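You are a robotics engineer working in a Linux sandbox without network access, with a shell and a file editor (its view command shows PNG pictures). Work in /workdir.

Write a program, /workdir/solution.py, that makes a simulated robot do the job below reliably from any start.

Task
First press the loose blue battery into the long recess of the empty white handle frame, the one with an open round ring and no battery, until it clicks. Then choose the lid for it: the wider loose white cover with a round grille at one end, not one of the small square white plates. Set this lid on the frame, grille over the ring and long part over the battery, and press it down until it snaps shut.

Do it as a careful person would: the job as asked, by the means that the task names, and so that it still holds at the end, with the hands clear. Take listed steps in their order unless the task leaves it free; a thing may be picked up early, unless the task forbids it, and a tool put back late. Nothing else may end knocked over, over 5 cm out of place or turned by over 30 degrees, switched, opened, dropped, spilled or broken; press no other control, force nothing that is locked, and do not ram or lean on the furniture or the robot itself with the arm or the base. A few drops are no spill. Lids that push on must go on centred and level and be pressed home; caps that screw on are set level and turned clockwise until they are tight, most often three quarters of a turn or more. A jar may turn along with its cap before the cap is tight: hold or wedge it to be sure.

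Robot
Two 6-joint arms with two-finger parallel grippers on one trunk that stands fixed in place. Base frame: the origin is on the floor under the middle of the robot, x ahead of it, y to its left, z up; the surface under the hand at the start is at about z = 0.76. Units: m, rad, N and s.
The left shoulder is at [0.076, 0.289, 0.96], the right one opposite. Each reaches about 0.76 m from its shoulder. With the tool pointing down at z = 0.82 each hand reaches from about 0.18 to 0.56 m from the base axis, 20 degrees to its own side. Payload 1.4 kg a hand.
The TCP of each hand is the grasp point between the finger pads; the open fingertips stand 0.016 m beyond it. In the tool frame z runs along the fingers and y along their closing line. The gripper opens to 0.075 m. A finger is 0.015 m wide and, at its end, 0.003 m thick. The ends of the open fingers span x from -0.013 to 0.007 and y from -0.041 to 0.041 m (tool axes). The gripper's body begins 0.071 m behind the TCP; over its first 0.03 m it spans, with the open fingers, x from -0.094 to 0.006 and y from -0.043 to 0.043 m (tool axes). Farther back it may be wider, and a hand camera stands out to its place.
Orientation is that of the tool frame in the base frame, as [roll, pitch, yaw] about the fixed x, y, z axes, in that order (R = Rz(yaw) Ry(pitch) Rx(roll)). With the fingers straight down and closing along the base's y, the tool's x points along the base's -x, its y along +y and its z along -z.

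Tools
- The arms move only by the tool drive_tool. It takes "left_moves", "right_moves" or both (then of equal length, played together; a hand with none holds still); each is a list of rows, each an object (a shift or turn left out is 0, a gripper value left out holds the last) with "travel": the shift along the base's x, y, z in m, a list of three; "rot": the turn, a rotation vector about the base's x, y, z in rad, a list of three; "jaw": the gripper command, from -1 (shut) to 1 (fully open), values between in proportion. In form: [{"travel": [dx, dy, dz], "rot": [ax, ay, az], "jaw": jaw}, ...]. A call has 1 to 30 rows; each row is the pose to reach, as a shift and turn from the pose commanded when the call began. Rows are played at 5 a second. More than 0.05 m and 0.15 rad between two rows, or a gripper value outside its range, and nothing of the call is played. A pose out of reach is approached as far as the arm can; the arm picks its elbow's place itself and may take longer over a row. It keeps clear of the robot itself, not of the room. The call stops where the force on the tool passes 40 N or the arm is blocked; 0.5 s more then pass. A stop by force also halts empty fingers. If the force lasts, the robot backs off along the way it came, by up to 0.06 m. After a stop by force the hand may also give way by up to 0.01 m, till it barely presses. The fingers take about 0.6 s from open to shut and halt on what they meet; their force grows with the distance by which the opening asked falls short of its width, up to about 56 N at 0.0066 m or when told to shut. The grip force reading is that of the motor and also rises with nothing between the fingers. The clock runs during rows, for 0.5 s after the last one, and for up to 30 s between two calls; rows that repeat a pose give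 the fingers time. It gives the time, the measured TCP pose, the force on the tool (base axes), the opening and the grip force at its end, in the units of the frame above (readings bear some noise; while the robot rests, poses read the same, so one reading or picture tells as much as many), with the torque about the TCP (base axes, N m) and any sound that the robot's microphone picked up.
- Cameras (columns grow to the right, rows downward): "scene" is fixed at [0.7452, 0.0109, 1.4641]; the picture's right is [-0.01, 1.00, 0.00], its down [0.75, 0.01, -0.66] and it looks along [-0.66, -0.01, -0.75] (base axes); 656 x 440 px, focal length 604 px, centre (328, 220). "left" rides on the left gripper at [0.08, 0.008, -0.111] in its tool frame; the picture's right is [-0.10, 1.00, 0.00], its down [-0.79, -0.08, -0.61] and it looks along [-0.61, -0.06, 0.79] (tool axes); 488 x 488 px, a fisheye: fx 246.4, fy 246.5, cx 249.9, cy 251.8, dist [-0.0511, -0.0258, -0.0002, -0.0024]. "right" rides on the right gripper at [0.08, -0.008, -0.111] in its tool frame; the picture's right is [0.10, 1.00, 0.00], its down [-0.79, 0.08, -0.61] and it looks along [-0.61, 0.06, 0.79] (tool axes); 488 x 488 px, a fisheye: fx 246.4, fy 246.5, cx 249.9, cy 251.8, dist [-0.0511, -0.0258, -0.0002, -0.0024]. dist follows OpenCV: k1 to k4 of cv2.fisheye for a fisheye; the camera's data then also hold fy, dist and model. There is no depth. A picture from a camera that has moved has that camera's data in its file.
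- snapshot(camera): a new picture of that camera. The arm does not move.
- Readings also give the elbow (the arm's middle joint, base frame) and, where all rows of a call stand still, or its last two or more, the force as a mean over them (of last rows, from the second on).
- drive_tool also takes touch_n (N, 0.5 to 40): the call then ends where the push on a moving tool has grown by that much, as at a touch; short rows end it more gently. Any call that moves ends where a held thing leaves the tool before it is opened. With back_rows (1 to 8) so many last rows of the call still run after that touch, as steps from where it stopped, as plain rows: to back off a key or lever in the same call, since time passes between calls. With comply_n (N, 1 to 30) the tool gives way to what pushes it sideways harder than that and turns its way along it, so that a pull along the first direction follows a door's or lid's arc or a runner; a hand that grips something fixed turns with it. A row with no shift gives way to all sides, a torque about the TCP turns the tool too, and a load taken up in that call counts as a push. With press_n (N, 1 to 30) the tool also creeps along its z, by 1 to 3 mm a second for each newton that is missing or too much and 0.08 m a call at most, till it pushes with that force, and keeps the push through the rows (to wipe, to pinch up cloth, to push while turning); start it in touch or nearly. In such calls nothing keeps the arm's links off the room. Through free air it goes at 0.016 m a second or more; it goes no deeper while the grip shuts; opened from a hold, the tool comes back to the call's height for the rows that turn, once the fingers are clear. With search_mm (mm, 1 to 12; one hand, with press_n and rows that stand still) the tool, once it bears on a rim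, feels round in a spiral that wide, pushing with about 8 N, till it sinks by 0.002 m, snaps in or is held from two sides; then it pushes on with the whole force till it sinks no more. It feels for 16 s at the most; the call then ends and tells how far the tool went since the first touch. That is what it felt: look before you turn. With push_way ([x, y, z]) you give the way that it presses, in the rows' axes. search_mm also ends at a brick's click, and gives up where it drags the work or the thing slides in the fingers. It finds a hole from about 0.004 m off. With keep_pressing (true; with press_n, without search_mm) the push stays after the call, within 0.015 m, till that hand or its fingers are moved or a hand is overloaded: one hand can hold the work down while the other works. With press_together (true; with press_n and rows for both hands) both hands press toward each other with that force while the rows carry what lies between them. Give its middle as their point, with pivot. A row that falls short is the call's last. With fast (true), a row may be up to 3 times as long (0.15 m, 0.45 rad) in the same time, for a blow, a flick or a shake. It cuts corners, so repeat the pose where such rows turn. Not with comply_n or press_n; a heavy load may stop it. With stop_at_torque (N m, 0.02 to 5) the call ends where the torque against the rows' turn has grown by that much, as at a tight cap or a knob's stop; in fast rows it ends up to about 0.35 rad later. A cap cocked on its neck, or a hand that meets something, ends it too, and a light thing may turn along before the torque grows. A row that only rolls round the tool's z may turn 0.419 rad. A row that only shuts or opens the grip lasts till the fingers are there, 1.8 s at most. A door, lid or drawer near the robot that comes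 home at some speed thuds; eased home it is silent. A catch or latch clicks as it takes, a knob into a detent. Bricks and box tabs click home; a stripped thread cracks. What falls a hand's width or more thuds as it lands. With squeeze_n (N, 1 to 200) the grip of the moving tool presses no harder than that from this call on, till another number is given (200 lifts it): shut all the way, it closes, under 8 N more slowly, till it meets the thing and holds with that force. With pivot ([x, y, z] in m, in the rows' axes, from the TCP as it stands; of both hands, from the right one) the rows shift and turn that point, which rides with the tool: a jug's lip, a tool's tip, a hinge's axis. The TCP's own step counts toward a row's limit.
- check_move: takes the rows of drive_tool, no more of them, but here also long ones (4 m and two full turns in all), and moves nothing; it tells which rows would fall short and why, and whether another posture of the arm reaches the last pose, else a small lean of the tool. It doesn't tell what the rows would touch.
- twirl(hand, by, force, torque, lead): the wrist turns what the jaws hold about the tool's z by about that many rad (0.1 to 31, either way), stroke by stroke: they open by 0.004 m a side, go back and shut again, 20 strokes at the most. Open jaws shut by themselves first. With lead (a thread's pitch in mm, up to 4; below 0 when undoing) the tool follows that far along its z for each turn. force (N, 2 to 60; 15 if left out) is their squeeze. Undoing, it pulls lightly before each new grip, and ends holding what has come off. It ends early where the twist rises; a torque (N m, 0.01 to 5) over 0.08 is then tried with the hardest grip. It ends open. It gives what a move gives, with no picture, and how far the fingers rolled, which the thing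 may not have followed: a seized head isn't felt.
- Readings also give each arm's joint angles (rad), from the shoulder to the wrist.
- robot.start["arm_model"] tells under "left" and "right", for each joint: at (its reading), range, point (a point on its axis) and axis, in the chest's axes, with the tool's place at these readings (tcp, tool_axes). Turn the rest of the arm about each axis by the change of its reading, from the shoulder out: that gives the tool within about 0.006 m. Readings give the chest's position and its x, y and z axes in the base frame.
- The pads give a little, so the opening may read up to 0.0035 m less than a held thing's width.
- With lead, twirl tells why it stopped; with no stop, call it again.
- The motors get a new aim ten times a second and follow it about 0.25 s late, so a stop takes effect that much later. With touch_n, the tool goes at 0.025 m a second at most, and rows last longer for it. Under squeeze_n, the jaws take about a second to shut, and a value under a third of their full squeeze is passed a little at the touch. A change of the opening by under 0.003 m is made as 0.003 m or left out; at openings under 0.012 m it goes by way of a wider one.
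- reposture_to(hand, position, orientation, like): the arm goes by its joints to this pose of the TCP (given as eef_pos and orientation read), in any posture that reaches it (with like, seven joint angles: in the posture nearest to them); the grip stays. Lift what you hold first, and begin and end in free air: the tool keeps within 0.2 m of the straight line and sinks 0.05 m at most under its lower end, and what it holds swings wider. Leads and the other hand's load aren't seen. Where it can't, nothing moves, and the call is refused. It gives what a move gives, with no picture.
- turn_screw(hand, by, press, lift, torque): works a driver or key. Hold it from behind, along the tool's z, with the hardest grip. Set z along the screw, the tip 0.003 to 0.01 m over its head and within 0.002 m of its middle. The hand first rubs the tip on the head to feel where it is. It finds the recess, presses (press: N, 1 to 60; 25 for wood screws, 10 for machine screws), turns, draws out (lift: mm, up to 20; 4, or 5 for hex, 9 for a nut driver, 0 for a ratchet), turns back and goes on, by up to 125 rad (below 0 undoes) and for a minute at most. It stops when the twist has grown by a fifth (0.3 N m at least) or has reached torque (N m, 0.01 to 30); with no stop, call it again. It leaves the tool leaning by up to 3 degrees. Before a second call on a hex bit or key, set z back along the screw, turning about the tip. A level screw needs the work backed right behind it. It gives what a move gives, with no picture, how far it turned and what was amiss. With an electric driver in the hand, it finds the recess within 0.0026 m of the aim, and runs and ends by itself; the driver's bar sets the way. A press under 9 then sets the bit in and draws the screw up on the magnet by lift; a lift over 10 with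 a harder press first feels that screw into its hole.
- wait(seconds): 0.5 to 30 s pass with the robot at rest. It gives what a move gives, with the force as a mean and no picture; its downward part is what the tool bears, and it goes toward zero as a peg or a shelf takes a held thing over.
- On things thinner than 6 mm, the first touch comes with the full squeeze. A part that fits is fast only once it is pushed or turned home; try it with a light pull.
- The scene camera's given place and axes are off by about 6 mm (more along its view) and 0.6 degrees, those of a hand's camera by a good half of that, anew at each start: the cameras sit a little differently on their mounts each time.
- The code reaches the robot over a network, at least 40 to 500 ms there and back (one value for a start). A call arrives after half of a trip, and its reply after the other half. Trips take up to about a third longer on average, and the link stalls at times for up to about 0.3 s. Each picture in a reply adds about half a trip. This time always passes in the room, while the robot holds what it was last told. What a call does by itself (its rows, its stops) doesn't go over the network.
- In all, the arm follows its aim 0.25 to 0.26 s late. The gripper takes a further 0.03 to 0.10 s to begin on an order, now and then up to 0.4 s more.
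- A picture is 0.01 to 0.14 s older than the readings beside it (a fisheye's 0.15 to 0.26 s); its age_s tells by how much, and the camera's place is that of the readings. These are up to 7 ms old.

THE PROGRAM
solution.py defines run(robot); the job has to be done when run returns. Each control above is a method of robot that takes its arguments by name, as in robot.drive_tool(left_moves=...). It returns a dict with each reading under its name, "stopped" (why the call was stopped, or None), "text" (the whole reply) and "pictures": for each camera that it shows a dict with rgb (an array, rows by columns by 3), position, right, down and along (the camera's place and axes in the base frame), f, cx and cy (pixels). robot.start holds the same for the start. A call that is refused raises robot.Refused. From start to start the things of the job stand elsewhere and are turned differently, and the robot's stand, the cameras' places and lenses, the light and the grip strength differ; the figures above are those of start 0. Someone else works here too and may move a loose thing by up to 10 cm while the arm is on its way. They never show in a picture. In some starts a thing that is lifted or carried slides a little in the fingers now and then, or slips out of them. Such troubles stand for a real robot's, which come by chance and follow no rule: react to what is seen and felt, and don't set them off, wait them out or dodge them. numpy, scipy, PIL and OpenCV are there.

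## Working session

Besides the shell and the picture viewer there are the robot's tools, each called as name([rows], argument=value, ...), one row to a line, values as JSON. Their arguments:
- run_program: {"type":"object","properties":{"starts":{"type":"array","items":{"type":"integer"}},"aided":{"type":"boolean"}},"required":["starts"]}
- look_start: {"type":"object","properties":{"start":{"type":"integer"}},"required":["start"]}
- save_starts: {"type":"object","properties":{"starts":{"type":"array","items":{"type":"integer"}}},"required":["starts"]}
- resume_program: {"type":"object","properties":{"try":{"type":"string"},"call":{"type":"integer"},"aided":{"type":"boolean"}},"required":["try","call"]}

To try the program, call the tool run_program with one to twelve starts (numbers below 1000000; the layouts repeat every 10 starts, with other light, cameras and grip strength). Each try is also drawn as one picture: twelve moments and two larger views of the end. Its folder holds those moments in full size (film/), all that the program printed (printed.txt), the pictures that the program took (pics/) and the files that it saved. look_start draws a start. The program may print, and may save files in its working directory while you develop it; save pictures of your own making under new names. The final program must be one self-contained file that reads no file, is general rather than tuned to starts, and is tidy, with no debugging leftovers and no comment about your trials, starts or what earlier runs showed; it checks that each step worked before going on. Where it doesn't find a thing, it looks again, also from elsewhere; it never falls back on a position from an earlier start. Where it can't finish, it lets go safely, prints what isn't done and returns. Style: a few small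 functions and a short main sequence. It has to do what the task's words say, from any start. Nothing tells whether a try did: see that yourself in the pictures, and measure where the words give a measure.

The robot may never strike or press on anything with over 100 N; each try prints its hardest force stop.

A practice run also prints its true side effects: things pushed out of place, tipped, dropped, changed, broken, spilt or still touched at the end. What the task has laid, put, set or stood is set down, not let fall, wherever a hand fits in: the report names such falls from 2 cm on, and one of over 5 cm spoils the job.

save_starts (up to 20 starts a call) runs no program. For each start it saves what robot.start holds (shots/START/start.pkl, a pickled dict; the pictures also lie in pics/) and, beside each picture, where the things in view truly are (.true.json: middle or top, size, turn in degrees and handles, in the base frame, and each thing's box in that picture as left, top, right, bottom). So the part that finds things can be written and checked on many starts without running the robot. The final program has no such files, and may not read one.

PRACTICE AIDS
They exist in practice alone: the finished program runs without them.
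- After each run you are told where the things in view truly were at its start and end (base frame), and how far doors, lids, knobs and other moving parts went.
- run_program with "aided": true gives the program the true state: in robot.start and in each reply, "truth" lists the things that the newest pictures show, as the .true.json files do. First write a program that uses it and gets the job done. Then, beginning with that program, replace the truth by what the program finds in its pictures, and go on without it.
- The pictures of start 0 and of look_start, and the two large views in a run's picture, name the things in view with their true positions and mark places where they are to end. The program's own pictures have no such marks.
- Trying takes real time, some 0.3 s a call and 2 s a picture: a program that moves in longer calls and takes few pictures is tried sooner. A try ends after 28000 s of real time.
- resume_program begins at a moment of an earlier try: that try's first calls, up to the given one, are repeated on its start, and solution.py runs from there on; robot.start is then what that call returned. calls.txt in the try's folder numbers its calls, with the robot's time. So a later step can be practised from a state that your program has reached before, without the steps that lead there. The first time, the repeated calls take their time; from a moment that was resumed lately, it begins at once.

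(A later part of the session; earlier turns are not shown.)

```bash
cd /workdir; ls; ls dev; wc -l dev/*.py; cat dev/mk.sh
```

```text
__pycache__
dev
pics
runs
shots
solution.py
start0
a.npy
base.py
c1_geom.py
c2_parts.py
c3_arm.py
c4_steps.py
crop.py
dbg.py
e1.py
e10.py
e11.py
e12.py
e13.py
e14.py
e15.py
e16.py
e17.py
e18.py
e19.py
e2.py
e20.py
e21.py
e22.py
e22a.py
e22b.py
e23.py
e24.py
e3.py
e4.py
e5.py
e6.py
e7.py
e8.py
e9.py
frame_fit.pkl
hooks.py
kin.py
lib.py
lid_fit.pkl
mk.sh
models.py
plot.py
rep.sh
show.py
t1.py
t10.py
t11.py
t12.py
t13.py
t2.py
t3.py
t4.py
t5.py
t6.py
t7.py
t8.py
t9.py
vis.py
    43 dev/base.py
   171 dev/c1_geom.py
   138 dev/c2_parts.py
   172 dev/c3_arm.py
   190 dev/c4_steps.py
     6 dev/crop.py
    26 dev/dbg.py
    12 dev/e1.py
    27 dev/e10.py
    23 dev/e11.py
    16 dev/e12.py
    22 dev/e13.py
    13 dev/e14.py
    22 dev/e15.py
    20 dev/e16.py
    14 dev/e17.py
    23 dev/e18.py
    22 dev/e19.py
    31 dev/e2.py
    26 dev/e20.py
    15 dev/e21.py
    44 dev/e22.py
    45 dev/e22a.py
    45 dev/e22b.py
    24 dev/e23.py
    20 dev/e24.py
    17 dev/e3.py
    45 dev/e4.py
    46 dev/e5.py
    58 dev/e6.py
    18 dev/e7.py
    60 dev/e8.py
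    28 dev/e9.py
    57 dev/hooks.py
    19 dev/kin.py
     6 dev/lib.py
    48 dev/models.py
    13 dev/plot.py
     8 dev/show.py
    17 dev/t1.py
    20 dev/t10.py
    10 dev/t11.py
    14 dev/t12.py
    25 dev/t13.py
    20 dev/t2.py
    18 dev/t3.py
    24 dev/t4.py
    22 dev/t5.py
    30 dev/t6.py
    38 dev/t7.py
    15 dev/t8.py
    14 dev/t9.py
   164 dev/vis.py
  2064 total
#!/bin/bash
# mk.sh exp.py [run call]
cd /workdir/dev; cat c1_geom.py c2_parts.py dbg.py hooks.py c3_arm.py c4_steps.py "$1" > ../solution.py
if [ -n "$2" ]; then python3 - "$2" "$3" >> ../solution.py <<'P'
import sys,glob,pickle,base64,zlib
a=sys.argv[1].split(':')
S=pickle.load(open(glob.glob(f'/workdir/runs/{int(a[0]):03d}_'+('start'+a[1] if a[1:] else '*')+'/states.pkl')[0],'rb'))
print('\nRESUME = pickle.loads(zlib.decompress(base64.b64decode(%r)))'%base64.b64encode(zlib.compress(pickle.dumps(S[int(sys.argv[2])]))))
P
fi
python3 -m py_compile ../solution.py
```

```bash
cd /workdir; cat dev/c1_geom.py dev/c2_parts.py
```

```text
import copy

import cv2
import numpy as np
from numpy.linalg import inv, norm
from scipy.ndimage import map_coordinates
from scipy.spatial.transform import Rotation

MM, DEG = 1e-3, np.pi / 180
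TABLE = 0.76
WORK_AREA = (0.12, 0.62), (-0.44, 0.44)


# ---------------------------------------------------------------- poses (4 x 4 matrices)

def pose(R=np.eye(3), p=(0, 0, 0)):
    T = np.eye(4)
    T[:3, :3], T[:3, 3] = R, p
    return T


def turn(w):
    return cv2.Rodrigues(np.array(w, float))[0]


def shift(x=0.0, y=0.0, z=0.0):
    return pose(p=(x, y, z))


def spin(x=0.0, y=0.0, z=0.0):
    return pose(turn((x, y, z)))


def apply(T, points):
    return np.asarray(points) @ T[:3, :3].T + T[:3, 3]


def gap(A, B):
    """Shift and rotation vector that lead from pose A to pose B."""
    return np.r_[B[:3, 3] - A[:3, 3], Rotation.from_matrix(B[:3, :3] @ A[:3, :3].T).as_rotvec()]


def heading(T):
    return np.arctan2(T[1, 0], T[0, 0])


def unit(v):
    return v / (norm(v, axis=-1, keepdims=True) + 1e-12)


DOWN = spin(y=np.pi)


# ---------------------------------------------------------------- pictures

def sample(image, uv):
    return map_coordinates(image, [uv[..., 1], uv[..., 0]], order=1)


def greenness(rgb):
    return rgb @ np.float32([-0.5, 1, -0.5])


def blueness(rgb):
    return rgb @ np.float32([-0.62, -0.62, 0.88]) - 8


class View:
    """A picture with its lens and the camera's pose T."""

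    def __init__(self, pic):
        self.rgb = pic["rgb"].astype(np.float32)
        axes = np.array([pic["right"], pic["down"], pic["along"]]).T
        self.T = pose(Rotation.from_matrix(axes).as_matrix(), pic["position"])
        self.f, self.c = np.array([pic["f"], pic.get("fy", pic["f"])]), np.array([pic["cx"], pic["cy"]])
        self.lens = [*pic["dist"][::-1], 1] if pic.get("model") == "fisheye" else None
        self.clear = np.ones(self.rgb.shape[:2], np.uint8)
        if self.lens:
            v, u = np.indices(self.clear.shape)
            self.clear[np.hypot(u - self.c[0], v - self.c[1]) > 0.975 * self.f[0]] = 0

    def without(self, shape, T, margin):
        """This view with a shape's place, and so many pixels round it, left out."""
        view = copy.copy(self)
        view.clear = self.clear * (1 - cv2.dilate(shape.mask(self, inv(self.T) @ T), np.ones((2 * margin + 1,) * 2)))
        return view

    def project(self, P):
        r = np.hypot(P[..., 0], P[..., 1]) + 1e-12
        if self.lens:
            angle = np.minimum(np.arctan2(r, P[..., 2]), 1.35)
            d = angle * np.polyval(self.lens, angle ** 2)
        else:
            d = r / np.maximum(P[..., 2], 0.01)
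        return P[..., :2] * (d / r)[..., None] * self.f + self.c

    def rays(self, uv):
        m = (uv - self.c) / self.f
        angle = d = norm(m, axis=-1, keepdims=True) + 1e-12
        for _ in range(10):
            angle = d / np.polyval(self.lens, angle ** 2) if self.lens else np.arctan(d)
        return np.concatenate([m * np.sin(angle) / d, np.cos(angle)], -1)


# ---------------------------------------------------------------- shapes of the parts (built in mm)

def path(corners, steps):
    """A closed outline through the corners, each side cut into so many steps."""
    corners = np.array(corners, float)
    return np.concatenate([np.linspace(a, b, n, endpoint=False)
                           for a, b, n in zip(corners, np.roll(corners, -1, 0), steps)])


def revolve(profile, n=60):
    (r, z), a = profile.T, np.linspace(0, 2 * np.pi, n + 1)[:, None]
    return np.stack([r * np.cos(a), r * np.sin(a), z + 0 * a], -1)


def extrude(profile, x0, x1, n):
    rings = [np.c_[np.full(len(profile), x), profile] for x in np.linspace(x0, x1, n + 1)]
    return np.array([0 * rings[0] + rings[0].mean(0), *rings, 0 * rings[0] + rings[-1].mean(0)])


class Shape:
    """A surface of quads, made of swept grids, that knows its outline in a view."""

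    def __init__(self, *grids, bare_ends=False):
        quads, ends, pairs = [], [], []
        for g in grids:
            g, h = g * MM, np.roll(g, -1, 1) * MM
            q = np.stack([g[:-1], g[1:], h[1:], h[:-1]], 2)
            face = sum(map(len, quads)) + np.arange(q[..., 0, 0].size).reshape(q.shape[:2])
            q = q.reshape(-1, 4, 3)
            outward = (np.cross(q[:, 2] - q[:, 0], q[:, 3] - q[:, 1]) * q.mean(1)).sum() > 0
            quads.append(q if outward else q[:, ::-1])
            for a, b, i, j in (g[:-1], g[1:], face, np.roll(face, 1, 1)), (g[1:-1], h[1:-1], face[:-1], face[1:]):
                ends.append(np.stack([a, b], 2).reshape(-1, 2, 3))
                pairs.append(np.c_[i.ravel(), j.ravel()])
        self.quads, self.ends, self.pairs = map(np.concatenate, (quads, ends, pairs))
        q = self.quads
        self.normals = unit(np.cross(q[:, 2] - q[:, 0], q[:, 3] - q[:, 1]))
        self.shown = ~(bare_ends & (abs(self.normals[:, 0]) > 0.9))
        self.middle = (q.min((0, 1)) + q.max((0, 1))) / 2

    def facing(self, T):
        return self.shown & (((inv(T)[:3, 3] - self.quads.mean(1)) * self.normals).sum(1) > 0)

    def mask(self, view, T, zoom=1):
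        return paint(view.project(apply(T, self.quads[self.facing(T)])) * zoom, np.multiply(view.clear.shape, zoom))

    def outline(self, view, T):
        """Points of the outline: on the shape, in the picture, their outward normals and weights."""
        sides = self.facing(T)[self.pairs]
        rim = np.flatnonzero(sides[:, 0] != sides[:, 1])
        P = self.ends[rim].mean(1)
        uv = view.project(apply(T, P))
        along = np.diff(view.project(apply(T, self.ends[rim])), axis=1)[:, 0]
        n = unit(along[:, ::-1] * [1, -1])
        out = view.project(apply(T, P + MM * self.normals[self.pairs[rim]].sum(1))) - uv
        n *= np.sign((n * out).sum(1))[:, None]
        inside = self.mask(view, T, 2)
        free = sample(inside, 2 * (uv + 1.2 * n)) + sample(inside, 2 * (uv + 3.5 * n)) == 0
        self.rim = rim[free]  # DEV
        return P[free], uv[free], n[free], np.minimum(norm(along[free], axis=1) / 5, 1)


def paint(polygons, size):
    mask = np.zeros(size, np.uint8)
    for corners in np.round(polygons * 16).astype(np.int32):
        cv2.fillConvexPoly(mask, corners, 1, shift=4)
    return mask


def shell(half, rim, corner, back):
    """Cross-section of half a handle: open at the height rim, with rounded corners toward its back."""
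    a = np.linspace(0, np.pi / 2, 6)
    rise = corner[1] * np.sign(rim - back)
    side = np.r_[np.c_[half - corner[0] * (1 - np.sin(a)), back + rise * (1 - np.cos(a))], [[half, rim]]]
    return path([*side, *side[::-1] * [-1, 1]], [1] * 6 + [12] + [1] * 6 + [6])


class Part:
    def __init__(self, name, shape, rest, blue=False):
        self.name, self.shape, self.rest, self.blue = name, shape, rest, blue
        self.at = None   # its pose when it was last seen

    def lying(self, x, y, yaw):
        return shift(x, y, TABLE) @ spin(z=yaw) @ self.rest

    def cover(self, view):
        """+1 where the picture has this part's colour, -1 where it has the mat's, else 0."""
        light = view.rgb.mean(-1)
        mat = greenness(view.rgb) > 0.1 * light + 3
        own = blueness(view.rgb) > 0 if self.blue else ~mat & (light > 0.8 * np.median(light[mat]))
        return (own.astype(np.float32) - (mat & ~own)) * view.clear


FRAME = Part("frame", Shape(
    revolve(path([(22.8, 9.5), (27.4, 9.5), (26.8, 17.5), (22.8, 17.5)], [1, 2, 1, 2])),
    extrude(shell(17.5, 13.6, (8.2, 11.5), 0), -130, -23, 40)), np.eye(4))
LID = Part("lid", Shape(
    revolve(path([(0.1, 0), (29.7, 0), (30.3, 34.3), (29.1, 35.3), (0.1, 35.3)], [1, 12, 1, 1, 1])),
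    extrude(shell(17.8, 0, (10, 10), 14), -127, -22, 40),
    extrude(path([(-10.8, 10), (10.8, 10), (10.8, 14), (-10.8, 14)], [8, 1, 8, 1]), -131, -125, 2)),
    shift(z=13 * MM) @ spin(y=-6 * DEG))
BATTERY = Part("battery", Shape(
    extrude(revolve(np.array([[9.2, 0]]), 32)[:-1, 0, :2], -33.5, 33.5, 26), bare_ends=True), shift(z=9 * MM), blue=True)


# ---------------------------------------------------------------- fitting shapes to pictures

def find_edges(view, part, uv, n, reach):
    """How far along each normal the part's colour ends, and where such an edge was found."""
    t = np.arange(-reach - 3, reach + 3.01, 0.5)
    xy = uv[:, None] + t[None, :, None] * n[:, None]
    colour, clear = np.stack([sample(c, xy) for c in cv2.split(view.rgb)], -1), sample(view.clear, xy)
    level = colour - 0.8 * colour.mean(-1, keepdims=True) if part.blue else greenness(colour)[..., None]
    k = np.arange(6, len(t) - 6)
    (inner, outer), (within, without) = ([np.mean([a[:, k + side * j] for j in (3, 4, 5)], 0) for side in (-1, 1)]
                                         for a in (level, colour))
    if part.blue:
        good = (blueness(within) > 0) & (blueness(without) < 0.5 * blueness(within))
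    else:
        good = ((outer - inner > 9) & (inner < 0.45 * outer))[..., 0] & (within.mean(-1) > 40)
    good &= (clear[:, k - 3] > 0) & (clear[:, k + 5] > 0)
    rise = (sum(level[:, k + j] - level[:, k - j] for j in (1, 2, 3, 4)) * unit(outer - inner)).sum(-1)
    score = good * rise * (1 - 0.3 * abs(t[k]) / reach)
    i, best = np.arange(len(uv)), score.argmax(1)
    low, step = inner[i, best], (outer - inner)[i, best]
    beyond = ((level[i[:, None], k[best, None] + np.arange(-3, 4)].sum(1) - 7 * low) * step).sum(1)
    return t[k[best]] + (3.5 - beyond / np.maximum((step * step).sum(1), 1)) / 2, score[i, best] > 0


def slopes(view, points, n, centre):
    """How far outline points move along their normals as the part shifts and turns about centre."""
    at = view.project(points)
    G = np.stack([((view.project(points + 1e-5 * d) - at) * n).sum(1) / 1e-5 for d in np.eye(3)], 1)
    return np.c_[G, np.cross(points - centre, G)], at


def fit(view, part, guess, doubt=(20 * MM, 3 * DEG), reaches=(12, 8, 5, 3, 2, 2)):
    """The part's pose near guess that suits the picture best, and the share of its outline that agrees."""
    middle = shift(*part.shape.middle)
    T = start = inv(view.T) @ guess @ middle
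    prior = np.repeat(1 / np.square(doubt), 3)
    for reach in reaches:
        P, uv, n, weight = part.shape.outline(view, T @ inv(middle))
        in_view = weight[sample(view.clear, uv + 2 * n) > 0].sum()
        offset, found = find_edges(view, part, uv, n, reach)
        if found.sum() < 12:
            return guess, 0.0
        P, goal, n, weight = P[found] - middle[:3, 3], (uv + offset[:, None] * n)[found], n[found], weight[found]
        for _ in range(4):
            J, at = slopes(view, apply(T, P), n, T[:3, 3])
            if part.blue:   # the battery looks the same however it rolls
                J[:, 3:] -= np.outer(J[:, 3:] @ T[:3, 0], T[:3, 0])
            miss = ((goal - at) * n).sum(1)
            w = weight / (1 + (miss / (0.2 * reach)) ** 2) / (0.35 * reach) ** 2
            step = np.linalg.solve(J.T @ (J * w[:, None]) + np.diag(prior), J.T @ (w * miss) + prior * gap(T, start))
            T = pose(turn(step[3:]) @ T[:3, :3], T[:3, 3] + step[:3])
    fit.last = dict(e=part.shape.rim[found], goal=goal, nn=n, w=weight, r=miss, seen=in_view)  # DEV
    return view.T @ T @ inv(middle), weight[abs(miss) < 1].sum() / max(in_view, 15)


def track(view, part, guess, doubt):
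    """The part's pose near where it is expected; None if it isn't there."""
    T, share = fit(view, part, guess, doubt, (8, 5, 3, 2, 2))
    if share < 0.88:
        nearby = [guess @ shift(*d) for d in np.r_[np.zeros((1, 3)), np.eye(3), -np.eye(3)] * 8 * MM]
        T, share = max([(T, share)] + [fit(view, part, near, doubt) for near in nearby], key=lambda result: result[1])
    note('fit', view=view, part=part, T=T, share=share)  # DEV
    return T if share > 0.68 else None


def candidates(view, part, cell=2 * MM, count=3):
    """Likely resting poses, by matching the part's footprint to the picture laid flat on the table."""
    x, y = np.meshgrid(*(np.arange(a - 0.09, b + 0.09, cell) for a, b in WORK_AREA))
    middle = apply(part.rest, part.shape.middle)
    uv = view.project(apply(inv(view.T), np.stack([x, y, 0 * x + TABLE + middle[2]], -1)))
    flat = cv2.remap(part.cover(view), uv.astype(np.float32), None, cv2.INTER_LINEAR)
    yaws, scores = np.arange(0, 180 if part.blue else 360, 8) * DEG, []
    for yaw in yaws:
        corners = apply(spin(z=yaw), apply(part.rest, part.shape.quads) - middle)
        foot = paint(corners[..., :2] / cell + 50, (101, 101)).astype(np.float32)
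        around = cv2.dilate(foot, np.ones((9, 9))) - foot
        scores.append(cv2.filter2D(flat, -1, foot / foot.sum() - around / around.sum(), borderType=0))
    scores = np.array(scores)
    for _ in range(count):
        k, i, j = np.unravel_index(scores.argmax(), scores.shape)
        if scores[k, i, j] < 0.7:
            return
        yield part.lying(x[i, j], y[i, j], yaws[k]) @ shift(*-middle[:2])
        scores[np.cos(yaws - yaws[k]) > 0, max(i - 25, 0):i + 25, max(j - 25, 0):j + 25] = 0


def detect(view, part):
    """The part's pose, looked for in the whole picture; None if it isn't there."""
    best, best_share = None, 0.62
    for guess in candidates(view, part):
        T, share = fit(view, part, guess, (20 * MM, 4 * DEG), (12, 10, 8, 5, 3, 2))
        body = part.shape.mask(view, inv(view.T) @ T)
        filled = (part.cover(view) * body).sum() / max(body.sum(), 1)
        detect.log.append((round(share, 2), round(filled, 2)))  # DEV
        if share > best_share and filled > 0.4 and abs(T[2, 3] - guess[2, 3]) < 45 * MM:
            best, best_share = T, share
    return best


detect.log = []  # DEV
```

```bash
cd /workdir; cat dev/c3_arm.py dev/c4_steps.py
```

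```text
# ---------------------------------------------------------------- the arms

class Trouble(Exception):
    """A step didn't work."""


class Arm:
    """One arm and its camera. Poses are true ones: the readings, corrected by what the camera has seen."""

    JOINTS = [0, 1, 3, 4, 5, 6]
    PLAY = np.array([0.22, 0.7, 0.3, 0.2, 0.35, 0.35]) * DEG    # how far friction holds each joint back
    TIP = np.array([6, 2, 16]) * MM                             # a fingertip's point, from its inner face

    def __init__(self, robot, side):
        self.robot, self.side, self.reply = robot, side, robot.start
        model, chest = robot.start["arm_model"][side], robot.start["chest position"]
        self.zero, axes, points, self.limits = (np.array(model[k])[self.JOINTS] for k in ("at", "axis", "point", "range"))
        self.axes, self.points = unit(axes), points + chest
        self.tool = pose(Rotation.from_matrix(np.transpose(model["tool_axes"])).as_matrix(), np.add(model["tcp"], chest))
        self.aim = self.read()
        self.tilt, self.offset = np.eye(3), np.zeros(3)
        self.load = self.held = None   # the part in the hand, and its pose there
        self.snapped = False
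        self.mount = inv(self.read()) @ View(robot.start["pictures"][side]).T

    def read(self):
        R = Rotation.from_euler("xyz", self.reply[self.side + "_orientation"]).as_matrix()
        return pose(R, self.reply[self.side + "_eef_pos"])

    def opening(self):
        return self.reply[self.side + "_grip_width"]

    def azimuth(self, T):
        d = T[:3, 3] - self.points[0]
        return turn((0, 0, np.arctan2(d[1], d[0])))

    def pose(self):
        T = self.read()
        A = self.azimuth(T)
        return pose(A @ self.tilt @ A.T @ T[:3, :3], T[:3, 3] + A @ self.offset)

    def as_read(self, T):
        A = self.azimuth(T)
        for _ in range(2):
            A = self.azimuth(shift(*-A @ self.offset) @ T)
        return pose(A @ self.tilt.T @ A.T @ T[:3, :3], T[:3, 3] - A @ self.offset)

    def correct(self, true):
        """From now on take the present readings to mean this pose."""
        T = self.read()
        A = self.azimuth(T)
        self.tilt, self.offset = A.T @ true[:3, :3] @ T[:3, :3].T @ A, A.T @ (true[:3, 3] - T[:3, 3])

    def forward(self, q):
        """The tool's pose at these joint angles, and its Jacobian."""
        T, lines = np.eye(4), []
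        for axis, point, angle in zip(self.axes, self.points, q - self.zero):
            lines.append((T[:3, :3] @ axis, apply(T, point)))
            R = turn(axis * angle)
            T = T @ pose(R, point - R @ point)
        T = T @ self.tool
        return T, np.array([np.r_[np.cross(a, T[:3, 3] - p), a] for a, p in lines]).T

    def solve(self, T, spare=1.5 * DEG):
        """Joint angles for a pose in the readings' terms; None if it is out of reach."""
        q = np.array([0, 0.6, 1.2, 1.2, np.pi / 2, 0])
        q[0] = self.zero[0] + self.axes[0, 2] * heading(self.azimuth(T) @ self.azimuth(self.tool).T)
        q[5] = gap(self.forward(q)[0], T)[3:] @ self.forward(q)[1][3:, 5]
        for _ in range(40):
            now, J = self.forward(q)
            miss = gap(now, T)
            if norm(miss) < 1e-5:
                return q
            step = np.linalg.solve(J.T @ J + 1e-5 * np.eye(6), J.T @ miss)
            q = np.clip(q + step / max(1, 3 * norm(step)), self.limits[:, 0] + spare, self.limits[:, 1] - spare)
        return None

    def room(self, T):
        """How far the joints stay from their limits at a pose; below 0 if it is out of reach."""
        q = self.solve(self.as_read(T))
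        return -1 if q is None else min(np.min(q - self.limits[:, 0]), np.min(self.limits[:, 1] - q), 25 * DEG)

    def drive(self, aims, jaw=None, **options):
        """Play these aims as rows. True if the call wasn't stopped."""
        rows = [{"travel": g[:3].tolist(), "rot": g[3:].tolist(), **({} if jaw is None else {"jaw": jaw})}
                for g in (gap(self.aim, T) for T in aims)]
        self.reply = self.robot.drive_tool(**{self.side + "_moves": rows}, **options)
        off = gap(aims[-1], self.read())  # DEV
        self.stop = self.reply["stopped"] or ("out of reach" if "out of reach" in self.reply["text"] else None)
        self.snapped |= "snap" in self.reply.get("heard", "")
        self.aim = self.read() if self.stop or "press_n" in options else aims[-1]
        note('drive', self, rows=len(rows), jaw=jaw, options=options, off=off)  # DEV
        if self.stop == "out of reach":   # the aim is left somewhere on the way: set it to where the hand is
            self.reply = self.robot.reposture_to(hand=self.side, position=self.reply[self.side + "_eef_pos"],
                                                 orientation=self.reply[self.side + "_orientation"],
                                                 like=self.reply[self.side + "_joint angles"])
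        return not self.stop

    def follow(self, stations, pace=30 * MM, rest=0):
        """Go through these joint positions, the tool on straight lines between them."""
        q, aims = self.solve(self.aim, -3 * DEG), []
        if q is None:
            q = np.array(self.reply[self.side + "_joint angles"])[self.JOINTS]
        for goal in stations:
            a, b = self.forward(q)[0][:3, 3], self.forward(goal)[0][:3, 3]
            n = int(max(norm(b - a) / pace, abs(goal - q).max() / 0.1, norm(self.forward(q)[1][3:] @ (goal - q)) / 0.12)) + 1
            aims += [pose(self.forward(q + (goal - q) * s)[0][:3, :3], a + (b - a) * s) for s in np.arange(1, n + 1) / n]
            q = goal
        aims += aims[-1:] * rest
        for i in range(0, len(aims), 22):
            if not self.drive(aims[i:i + 22]):
                raise Trouble(f"the {self.side} arm was stopped: {self.stop}")

    def joints_for(self, T):
        q = self.solve(self.as_read(T))
        if q is None:
            raise Trouble(f"the {self.side} hand doesn't reach {T[:3, 3].round(3)}")
        return q

    def go(self, *poses, pace=30 * MM):
        self.follow([self.joints_for(T) for T in poses], pace, rest=1)

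    def steer(self, T):
        """Move a short way exactly: each joint is aimed past its goal by what its friction holds it back."""
        now, goal = self.solve(self.read(), -3 * DEG), self.joints_for(T)
        lead = self.PLAY * np.clip((goal - now) / (0.15 * DEG), -1, 1)
        self.follow([now + 0.7 * lead, goal + lead], 5 * MM, rest=2)

    def slide(self, travel, pace=10 * MM, rest=1, **options):
        """Move straight by a vector, without turning. True if the call wasn't stopped."""
        n = int(norm(travel) / pace) + 1
        return self.drive([shift(*np.multiply(travel, min(i / n, 1))) @ self.aim for i in range(1, n + 1 + rest)], **options)

    def grip(self, width, **options):
        self.drive([self.aim] * 4, jaw=float(np.clip(width / 0.0375 - 1, -1, 1)), **options)

    def look(self):
        picture = self.robot.snapshot(camera=self.side)["pictures"][self.side]
        view = View(picture)
        view.T = self.pose() @ self.mount
        w = self.opening() / 2 / MM
        for side in (-1, 1):
            corners = np.array([(x, side * (w + y), z) for x, y, z in FINGER]) * MM
            hull = cv2.convexHull(view.project(apply(inv(self.mount), corners)).astype(np.float32))
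            view.clear[paint([hull[:, 0]] * np.ones(1), view.clear.shape) > 0] = 0
        note('look', self, picture=picture, view=view)  # DEV
        return view

    def calibrate(self):
        """Find where the camera sits on its mount, from the tips of the open fingers in its picture."""
        view, half = self.look(), self.opening() / 2 + self.TIP[1]
        tips = np.array([(self.TIP[0], side * half, self.TIP[2]) for side in (-1, 1)])
        seen = []
        for u, v in np.round(view.project(apply(inv(self.mount), tips))).astype(int):
            patch = cv2.resize(cv2.GaussianBlur(view.rgb[v - 22:v + 26, u - 22:u + 22, 1], (0, 0), 0.6), None, fx=4, fy=4)
            dark = (patch < (np.percentile(patch, 4) + np.median(patch)) / 2).astype(np.uint8)
            dark = cv2.morphologyEx(dark, cv2.MORPH_OPEN, cv2.getStructuringElement(cv2.MORPH_ELLIPSE, (11, 11)))
            _, labels, stats, _ = cv2.connectedComponentsWithStats(dark)
            y, x = np.nonzero(labels == 1 + stats[1:, 4].argmax())
            seen.append((u - 22 + (x[y < y.min() + 12].mean() - 1.5) / 4, v - 22 + (y.min() - 1.5) / 4))
        rays = view.rays(np.array(seen)) @ self.mount[:3, :3].T
        ranges = np.linalg.lstsq(np.c_[-rays[0], rays[1]], tips[1] - tips[0], rcond=None)[0]
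        places = tips - rays * ranges[:, None]
        if norm(places[0] - places[1]) > 1.2 * MM or norm(places[0] - self.mount[:3, 3]) > 16 * MM:
            return False
        self.mount = pose(self.mount[:3, :3], places.mean(0))
        return True


FINGER = [(7.5, -1, 17), (7.5, 4, 17), (-10, -1, 17), (8, 30, -60), (-50, -1, -60), (8, -1, -60)]


# ---------------------------------------------------------------- finding the parts

def level(part, T):
    """The pose of a part that lies on the table where T has it."""
    flat = part.lying(0, 0, heading(T))
    return shift(*(apply(T, part.shape.middle) - apply(flat, part.shape.middle))[:2]) @ flat


def anchor(arm, view, part, seen):
    """Note where a part on the table lies, and correct the arm's readings so that it lies flat there."""
    flat = level(part, seen)
    print('     see', part.name, shares(), 'fix', fmt(gap(flat, seen)), '' if part.at is None else 'moved %s %.1f' % ((gap(part.at, flat)[:2] * 1000).round(1), gap(part.at, flat)[5] / DEG))  # DEV
    part.at, view.T = flat, flat @ inv(seen) @ view.T
    arm.correct(view.T @ inv(arm.mount))


def sight(arm, part, view=None):
    """Look for a part on the table with a hand's camera. True if it is seen."""
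    view = view or arm.look()
    doubt = (15 * MM, (0.5 if part.blue else 2) * DEG)
    seen = None if part.at is None else track(view, part, part.at, doubt)
    if seen is None:
        seen = detect(view, part)
        if seen is None:
            return False
        seen = fit(view, part, level(part, seen), doubt)[0] if part.blue else seen
    anchor(arm, view, part, seen)
    return True


def park(arm):
    side = np.sign(arm.points[0, 1])
    up = shift(z=max(TABLE + 0.11 - arm.pose()[2, 3], 0)) @ arm.pose()
    arm.go(*[up] * int(arm.room(up) > 0), shift(0.27, side * 0.36, TABLE + 0.19) @ DOWN)


def search(arms, part):
    """Find a part anywhere: with the fixed camera, else with each hand's from several places."""
    for arm in arms:
        park(arm)
    seen = detect(View(arms[0].robot.snapshot(camera="scene")["pictures"]["scene"]), part)
    if seen is not None:
        part.at = level(part, seen)
        return
    for arm in arms:
        for x, y in (0.3, 0.2), (0.4, 0.2), (0.38, 0.05), (0.25, 0.03):
            arm.go(shift(x, y * np.sign(arm.points[0, 1]), TABLE + 0.12) @ spin(y=-10 * DEG) @ DOWN)
            if sight(arm, part):
                return park(arm)
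        park(arm)
    raise Trouble(f"the {part.name} wasn't found")


def watch(arm):
    """See how the load sits in the hand and where the frame lies. Returns the load's pose on the frame."""
    view, part = arm.look(), arm.load
    T = track(view if part.blue else view.without(FRAME.shape, FRAME.at, 7), part, arm.pose() @ arm.held, (8 * MM, 6 * DEG))
    if T is None:
        raise Trouble(f"the {part.name} isn't seen in the hand")
    arm.held = inv(arm.pose()) @ T
    if not sight(arm, FRAME, view.without(part.shape, T, 2)):
        raise Trouble("the frame isn't seen")
    print('     rel', fmt(gap(np.eye(4), inv(FRAME.at) @ arm.pose() @ arm.held)), 'hand', fmt(gap(DOWN, inv(arm.held))))  # DEV
    return inv(FRAME.at) @ arm.pose() @ arm.held


# ---------------------------------------------------------------- picking up

def holds(part):
    """Poses of the hand on a part, each with a cost."""
    for lean in 0, 8, 16, -8:
        for yaw, cost in ((180, 0), (0, 3)) if part.blue else ((90, 0), (-90, 0)):
            grip = shift(z=0 if part.blue else 20 * MM) @ spin(z=yaw * DEG) @ spin(y=-lean * DEG)
            best = 4 * np.cos(yaw * DEG - np.pi) if part.blue else 0
            yield grip @ shift(z=(12.5 if part.blue else 15) * MM) @ DOWN, (cost + 0.4 * abs(lean - best)) * DEG


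def plan(arms, part, start, goal):
    """The arm and hold with most room in the joints for taking a part from start to goal; None if none reaches."""
    options = [(min(arm.room(shift(z=up) @ P @ hold) for P in (T, goal) for up in (0, 0.05)), cost, arm, T, hold)
               for arm in arms for T in (start, start @ spin(z=np.pi))[:1 + part.blue] for hold, cost in holds(part)]
    room, _, *choice = max(options, key=lambda option: option[0] - option[1])
    print('   plan', choice[0].side, 'room %.0f' % (room / DEG), fmt(gap(DOWN, choice[2])))  # DEV
    return choice if room > 6 * DEG else None


def pick(arms, part, goal, wide, width):
    """Take a part from the table, in a hold that suits its goal. Returns the arm that holds it."""
    for _ in range(4):
        choice = plan(arms, part, part.at, goal)
        if choice is None:
            raise Trouble(f"no hand can take the {part.name} to the frame")
        arm, part.at, hold = choice
        for other in arms:
            if other is not arm:
                park(other)
        arm.grip(wide)
        for height, bound in (0.065, 0.03), (0.025, 0.008), (0.0, 0.004):
            expected = part.at
            (arm.go if height > 0.05 else arm.steer)(shift(z=height) @ part.at @ hold)
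            if not sight(arm, part):
                search(arms, part)
                break
            if norm(gap(expected, part.at) * [1, 1, 0, 0, 0, 0.1]) > bound:
                arm.slide([0, 0, 0.065 - height])
                break
        else:
            if not part.blue:
                arm.grip(width + 0.004)
            arm.grip(width - 0.008)
            if abs(arm.opening() - width) > 0.18 * width:
                raise Trouble(f"the fingers didn't close on the {part.name}")
            arm.load, arm.held = part, inv(arm.pose()) @ part.at
            return arm
    raise Trouble(f"the hand didn't get to the {part.name}")


def bring(arm, place, pace=None):
    """Steer the load to a pose on the frame, and see where it has got to."""
    (arm.go if pace else arm.steer)(FRAME.at @ place @ inv(arm.held))
    return watch(arm)


# ---------------------------------------------------------------- the battery

def cell(x, z, dip=4.5):
    """A pose of the battery on the frame, in mm, with its end toward the frame's tail dipped."""
    return shift(x * MM, 0, z * MM) @ spin(y=-dip * DEG)


def lay_battery(arms):
    """Lower the battery into the recess tail end first, draw it against the wall there and let go."""
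    arm = pick(arms, BATTERY, FRAME.at @ cell(-87, 20), 0.04, 0.017)
    arm.steer(shift(z=0.03) @ arm.pose())
    bring(arm, cell(-82, 42), True)
    bring(arm, cell(-82, 33))
    for _ in range(3):
        off = gap(cell(-82, 28), bring(arm, cell(-82, 28)))
        if abs(off[0]) < 2.5 * MM and abs(off[1]) < 2 * MM:
            break
    at = bring(arm, cell(-82, 21))
    for _ in range(3):
        before, x = FRAME.at, at[0, 3]
        at = bring(arm, cell(-90.5, 20))
        dragged = (inv(before) @ FRAME.at)[0, 3] < -1.5 * MM
        if dragged and (at[0, 3] < -86 * MM or abs(at[0, 3] - x) < MM):
            break
    if at[2, 3] > 18.5 * MM:
        bring(arm, cell(at[0, 3] / MM - 1, 17.5, 3))
    for _ in range(4):
        arm.grip(0.022)
        if arm.opening() > 0.0213:
            break
        arm.grip(0)   # the fingers are jammed between the frame's walls
        arm.steer(shift(z=0.003) @ arm.pose())
    arm.load = None
    arm.steer(shift(z=0.02) @ arm.pose())
    return arm


def push(arm, limit):
    """Push down harder and harder, up to a force. True as soon as something snaps."""
    for _ in range(int(limit / 2) + 6):
        if arm.snapped or arm.reply[arm.side + "_contact_force"][2] > limit:
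            break
        if not arm.slide([0, 0, -0.006], pace=4 * MM, rest=2):
            break
    return arm.snapped


def press_battery(arm):
    arm.grip(0.010)
    hand = pose((inv(FRAME.at) @ arm.pose())[:3, :3])
    for height in 33, 27:
        arm.steer(FRAME.at @ cell(-87, height, 0) @ hand @ shift(-0.003, 0, -0.016))
        sight(arm, FRAME)
    arm.steer(FRAME.at @ cell(-87, 20, 0) @ hand @ shift(-0.003, 0, -0.016))
    snapped = push(arm, 22)
    arm.slide([0, 0, -0.008], pace=4 * MM, rest=2)
    arm.go(shift(z=0.04) @ arm.pose())
    return snapped


# ---------------------------------------------------------------- the lid

def over(z, y=0):
    """A pose of the lid on the frame, in mm from its seat."""
    return shift(0, y * MM, (13.6 + z) * MM)
```

```bash
cd /workdir; cat dev/hooks.py dev/dbg.py; echo -------; cat dev/e22.py; echo ------; cat dev/e10.py; echo; cat dev/rep.sh dev/show.py dev/lib.py; ls runs; ls shots
```

```text
LOG = []
def note(kind, arm=None, **k):
    if kind == 'drive':
        r = arm.reply; s = arm.side
        extra = [l for l in r['text'].split('\n') if l.split(':')[0].replace('left_', '').replace('right_', '') not in ('clock', 'eef_pos', 'orientation', 'contact_force', 'wrist_torque', 'grip_width', 'finger_force', 'joint angles', 'elbow', 'chest position', 'chest axes', 'mean force') and 'joints allow' not in l]
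        print('%3d' % getattr(arm.robot, 'n', 0) + ' t%5.1f %s p%s off%s F%s w%.1f %s %s %s' % (r['clock'], s[0], (arm.pose()[:3, 3] * 1000).round(0), (k['off'][:3] * 1000).round(0), np.round(r[s + '_contact_force']), r[s + '_grip_width'] * 1000, k['options'] or '', str(extra)[:60] if extra else '', truth_text(r)))
        LOG.append(dict(kind=kind, side=s, reply={a: b for a, b in r.items() if a != 'pictures'}, aim=arm.aim, **k))
    elif kind == 'look':
        LOG.append(dict(kind=kind, side=arm.side, picture=k['picture'], T=k['view'].T.copy(), clear=np.packbits(k['view'].clear), read=arm.read(), mount=arm.mount.copy(), opening=arm.opening(), fits=[]))
    elif kind == 'fit':
        [l for l in LOG if l['kind'] == 'look'][-1]['fits'].append((k['part'].name, inv(k['view'].T) @ k['T'], k['share']))
def save_log(): pickle.dump(LOG, open('log.pkl', 'wb'))
def logged_view(l):
    v = View(l['picture']); v.T = l['T']; v.clear = np.unpackbits(l['clear'])[:v.clear.size].reshape(v.clear.shape); return v
PARTS = {p.name: p for p in (FRAME, LID, BATTERY)}
def truth_text(r):
    th = r.get('truth')
    F = true_pose(th, FRAME) if th else None
    if F is None: return ''
    return 'F%s %d ' % ((F[:2, 3] * 1000).round(), round(heading(F) / DEG)) + ' '.join('%s%s y%d t%d z%d' % (t['name'][0], (apply(inv(F), t['centre']) * 1000).round(1), round((t['yaw'] + 90 - heading(F) / DEG + 90) % 180 - 90), t['tilt'], round(t['foot_top_z'][0] * 1000 - 760)) for t in th if t['name'] in ('battery cell', 'rear shell') and norm(t['centre'] - F[:3, 3]) < 0.115)
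def shares(): return ' '.join('%s%.2f' % (n[0], s) for n, T, s in [l for l in LOG if l['kind'] == 'look'][-1]['fits']) + ' #%d' % (len([l for l in LOG if l['kind'] == 'look']) - 1)


import base64, zlib
STATES = {}
ARMS = []
RESUME = None
class Spy:
    """Counts the calls and keeps the program's state before each."""
    def __init__(self, robot): self._r, self.n = robot, (RESUME or {}).get('n', 0)
    def __getattr__(self, k):
        v = getattr(self._r, k)
        if k in ('start', 'Refused'): return v
        def call(*a, **kw):
            STATES[self.n] = dict(n=self.n, parts={n: p.at for n, p in PARTS.items()}, arms=[{k: (x.name if isinstance(x, Part) else {a: b for a, b in x.items() if a not in ('pictures', 'truth')} if k == 'reply' else x) for k, x in a.__dict__.items() if k != 'robot'} for a in ARMS])
            self.n += 1
            return v(*a, **kw)
        return call
def restore(robot):
    for d in RESUME['arms']:
        a = Arm.__new__(Arm); a.__dict__.update(d); a.robot = robot; a.load = PARTS.get(d['load']); ARMS.append(a)
    for n, T in RESUME['parts'].items(): PARTS[n].at = T
    return ARMS
def dev_run(robot, main):
    robot = Spy(robot)
    import sys, traceback
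    real = sys.stdout; sys.stdout = open('out.txt', 'w')
    try: main(robot)
    except Exception: traceback.print_exc(file=sys.stdout); traceback.print_exc(limit=-2, file=real)
    finally:
        sys.stdout.close(); sys.stdout = real
        print(''.join(l for l in open('out.txt') if l[0].isupper())[-600:])
        try: robot.__getattr__('snapshot')(camera='scene')
        except Exception: pass
        save_log(); pickle.dump(STATES, open('states.pkl', 'wb'))


import pickle, json
def draw(view, items, box=None, k=3, centre=None):
    im = cv2.resize(view.rgb[..., ::-1].astype(np.uint8), None, fx=k, fy=k, interpolation=cv2.INTER_CUBIC)
    cl = cv2.resize(view.clear, None, fx=k, fy=k, interpolation=cv2.INTER_NEAREST)
    im[(cl - cv2.erode(cl, np.ones((3, 3)))) > 0] = (255, 255, 0)
    allp = []
    for (part, T), col in zip(items, [(0, 0, 255), (0, 255, 255), (255, 0, 255)]):
        e, uv, n, _ = part.shape.outline(view, inv(view.T) @ T); allp.append(uv)
        for p in uv: cv2.circle(im, tuple(np.round(((p + 0.5) * k - 0.5) * 16).astype(int)), 16, col, -1, cv2.LINE_AA, 4)
    if box:
        if centre is None: allp = np.concatenate(allp); centre = (allp.max(0) + allp.min(0)) / 2
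        im = cv2.getRectSubPix(im, box, (float(centre[0] * k), float(centre[1] * k)))
    return im
def montage(ims, cols, path):
    ims = list(ims)
    while len(ims) % cols: ims.append(ims[0] * 0)
    cv2.imwrite(path, np.vstack([np.hstack(ims[i:i + cols]) for i in range(0, len(ims), cols)]))
NAMES = {'frame': 'handle frame', 'lid': 'rear shell', 'battery': 'battery cell'}
def true_pose(things, part):
    t = [t for t in things if t['name'] == NAMES[part.name]]
    if not t: return None
    t = t[0]; T = part.lying(t['centre'][0], t['centre'][1], (t['yaw'] + 90) * DEG)
    return T @ shift({'frame': 0.0515, 'lid': 0.051, 'battery': 0}[part.name])
def fmt(g): return '[%6.1f %6.1f %6.1f mm | %5.1f %5.1f %5.1f deg]' % (*(g[:3] * 1000), *(g[3:] / DEG))
-------


def run(robot):
    dev_run(robot, main)

def rel(arm):
    th = arm.reply['truth']; F = true_pose(th, FRAME)
    t = [t for t in th if t['name'] == 'rear shell'][0]
    return F, apply(inv(F), t['centre']) * 1000, (t['yaw'] + 90 - heading(F) / DEG + 90) % 180 - 90

def main(robot):
    arms = ARMS; arms += [Arm(robot, 'left'), Arm(robot, 'right')]
    print([a.calibrate() for a in arms])
    sv = View(robot.start['pictures']['scene'])
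    for p in FRAME, BATTERY, LID: p.at = level(p, detect(sv, p))
    if BAT:
        sight(arms[0], FRAME)
        arm = lay_battery(arms)
        print('SNAP', press_battery(arm))
    park(arms[0])
    arm = arms[1]; arm.snapped = False
    arm.go(shift(z=0.06) @ FRAME.at @ over(0) @ plan(arms, LID, LID.at, FRAME.at @ over(0))[2]); sight(arm, FRAME)
    arm = pick(arms, LID, FRAME.at @ over(0), 0.075, 0.059); arm.look()
    arm.steer(shift(z=0.036) @ arm.pose()); arm.look()
    bring(arm, over(30), True)
    for z in 28, 22, 20:
        try: bring(arm, over(z))
        except Trouble as e: print('TROUBLE', e)
    for z in 42, 39, 36, 34, 32, 30, 28, 26, 24:
        for k in range(3):
            F, c, yaw = rel(arm)
            d = np.array([-49.5, 0, z]) - c
            if k and abs(d[:2]).max() < 1.1: break
            arm.steer(shift(*(F[:3, :3] @ d * MM)) @ arm.pose())
    print('SNAP', push(arm, 8)); arm.look()
    arm.steer(arm.pose()); arm.grip(0.075); arm.go(shift(z=0.04) @ arm.pose()); arm.look()
    F = FRAME.at
    hand = pose((inv(F) @ arm.pose())[:3, :3])
    arm.grip(0.0)
    top = lambda x, h: F @ shift(x * MM, 0, h * MM) @ hand @ shift(0.002, 0, -0.016)
    x = -55
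    arm.go(top(x, 70)); arm.go(top(x, 46)); arm.look(); arm.steer(top(x, 30))
    print('SNAP', push(arm, 26)); arm.look()
    arm.go(top(x, 70))
------


def run(robot):
    dev_run(robot, main)

def main(robot):
    arms = ARMS; arms += [Arm(robot, 'left'), Arm(robot, 'right')]
    print([a.calibrate() for a in arms])
    sv = View(robot.start['pictures']['scene'])
    for p in FRAME, BATTERY, LID: p.at = level(p, detect(sv, p))
    sight(arms[0], FRAME)
    for i in range(4):
        try: arm = lay_battery(arms); break
        except Trouble as e:
            print('TROUBLE', e); a = arms[0]; a.load = None; a.grip(0.04); a.slide([0, 0, 0.03]); sight(a, BATTERY)
    print('SNAP', press_battery(arm))
    park(arm)
    arm = arms[1]
    arm.go(shift(z=0.06) @ FRAME.at @ over(0) @ plan(arms, LID, LID.at, FRAME.at @ over(0))[2]); sight(arm, FRAME)
    arm = pick(arms, LID, FRAME.at @ over(0), 0.075, 0.059); arm.look()
    arm.steer(shift(z=0.036) @ arm.pose()); arm.look()
    bring(arm, over(30), True)
    for z in 28, 22, 16, 12, 8, 5, 2:
        try: bring(arm, over(z))
        except Trouble as e: print('TROUBLE', e)
    print('SNAP', push(arm, 20)); arm.look()
    arm.steer(arm.pose()); arm.grip(0.075); arm.go(shift(z=0.05) @ arm.pose()); arm.look()

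#!/bin/bash
# rep.sh run[:start] firstcall
IFS=: read r s <<< "$1"; for d in /workdir/runs/$(printf %03d $r)_start${s:-*}*; do echo == $d
grep -v "see frame\|plan " $d/out.txt | awk -v n=${2:-0} -v m=${3:-999} '$2 ~ /^t/ {on = ($1+0 >= n && $1+0 <= m)} on' | sed 's/ hand \[\(.*\) deg.*/ h\1/; s/\[ \+/[/g; s/ \+/ /g; s/\. / /g; s/\.\]/]/g; s/ t \?[0-9.]* [lr] p\[[^]]*\]//; s/ mm//g; s/ deg//g' | sed "${NOB:+s/ b\[.*z[-0-9]*//}" | awk '/^ rel/{printf "%s", $0; next} {printf "\n%s", $0}' | cut -c1-200; echo; done
exec(open('/workdir/dev/lib.py').read())
Ls=looks(sys.argv[1]); idx=[int(a) for a in sys.argv[2].split(',')]; k=float(sys.argv[3]) if len(sys.argv)>3 else 2
box=[int(a) for a in sys.argv[4].split(',')] if len(sys.argv)>4 else [84,20,404,320]
ims=[]
for i in idx:
    l=Ls[i]; v=logged_view(l); im=draw(v,[(PARTS[n],v.T@T) for n,T,s in l['fits'][-3:]],k=k)[int(box[1]*k):int(box[3]*k),int(box[0]*k):int(box[2]*k)].copy()
    cv2.putText(im,str(i%len(Ls))+' '+' '.join('%s %.2f'%(n[0],s) for n,T,s in l['fits']),(5,20),0,0.6,(255,255,255)); ims.append(im)
montage(ims,min(len(ims),max(1,1950//ims[0].shape[1])),'/workdir/pics/m0.png'); print(len(Ls))
for f in ('c1_geom','c2_parts','dbg','hooks','c3_arm','c4_steps'): exec(open(f'/workdir/dev/{f}.py').read())
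import glob,sys
def folder(run):
    a=str(run).split(':'); return glob.glob(f'/workdir/runs/{int(a[0]):03d}_'+('start'+a[1] if a[1:] else '*'))[0]
def load(run): return pickle.load(open(folder(run)+'/log.pkl','rb'))
def looks(run): return [l for l in load(run) if l['kind']=='look']
002_start4
003_start3
004_start8
005_start3
006_start3
007_start4
008_start4
009_start4
010_start13
010_start4
011_start14
012_start14
013_start14
014_start14
015_start14
016_start14
017_start14
018_start13
019_start10
019_start13
019_start14
020_start10
020_start13
020_start14
020_start17
021_start13
022_start13
023_start13
024_start13
025_start13
026_start13
027_start13
028_start13
029_start13
030_start13
031_start13
032_start13
033_start10
034_start10
035_start13
036_start13
0
1
10
11
12
13
14
15
16
17
18
19
2
3
4
5
6
7
8
9
```

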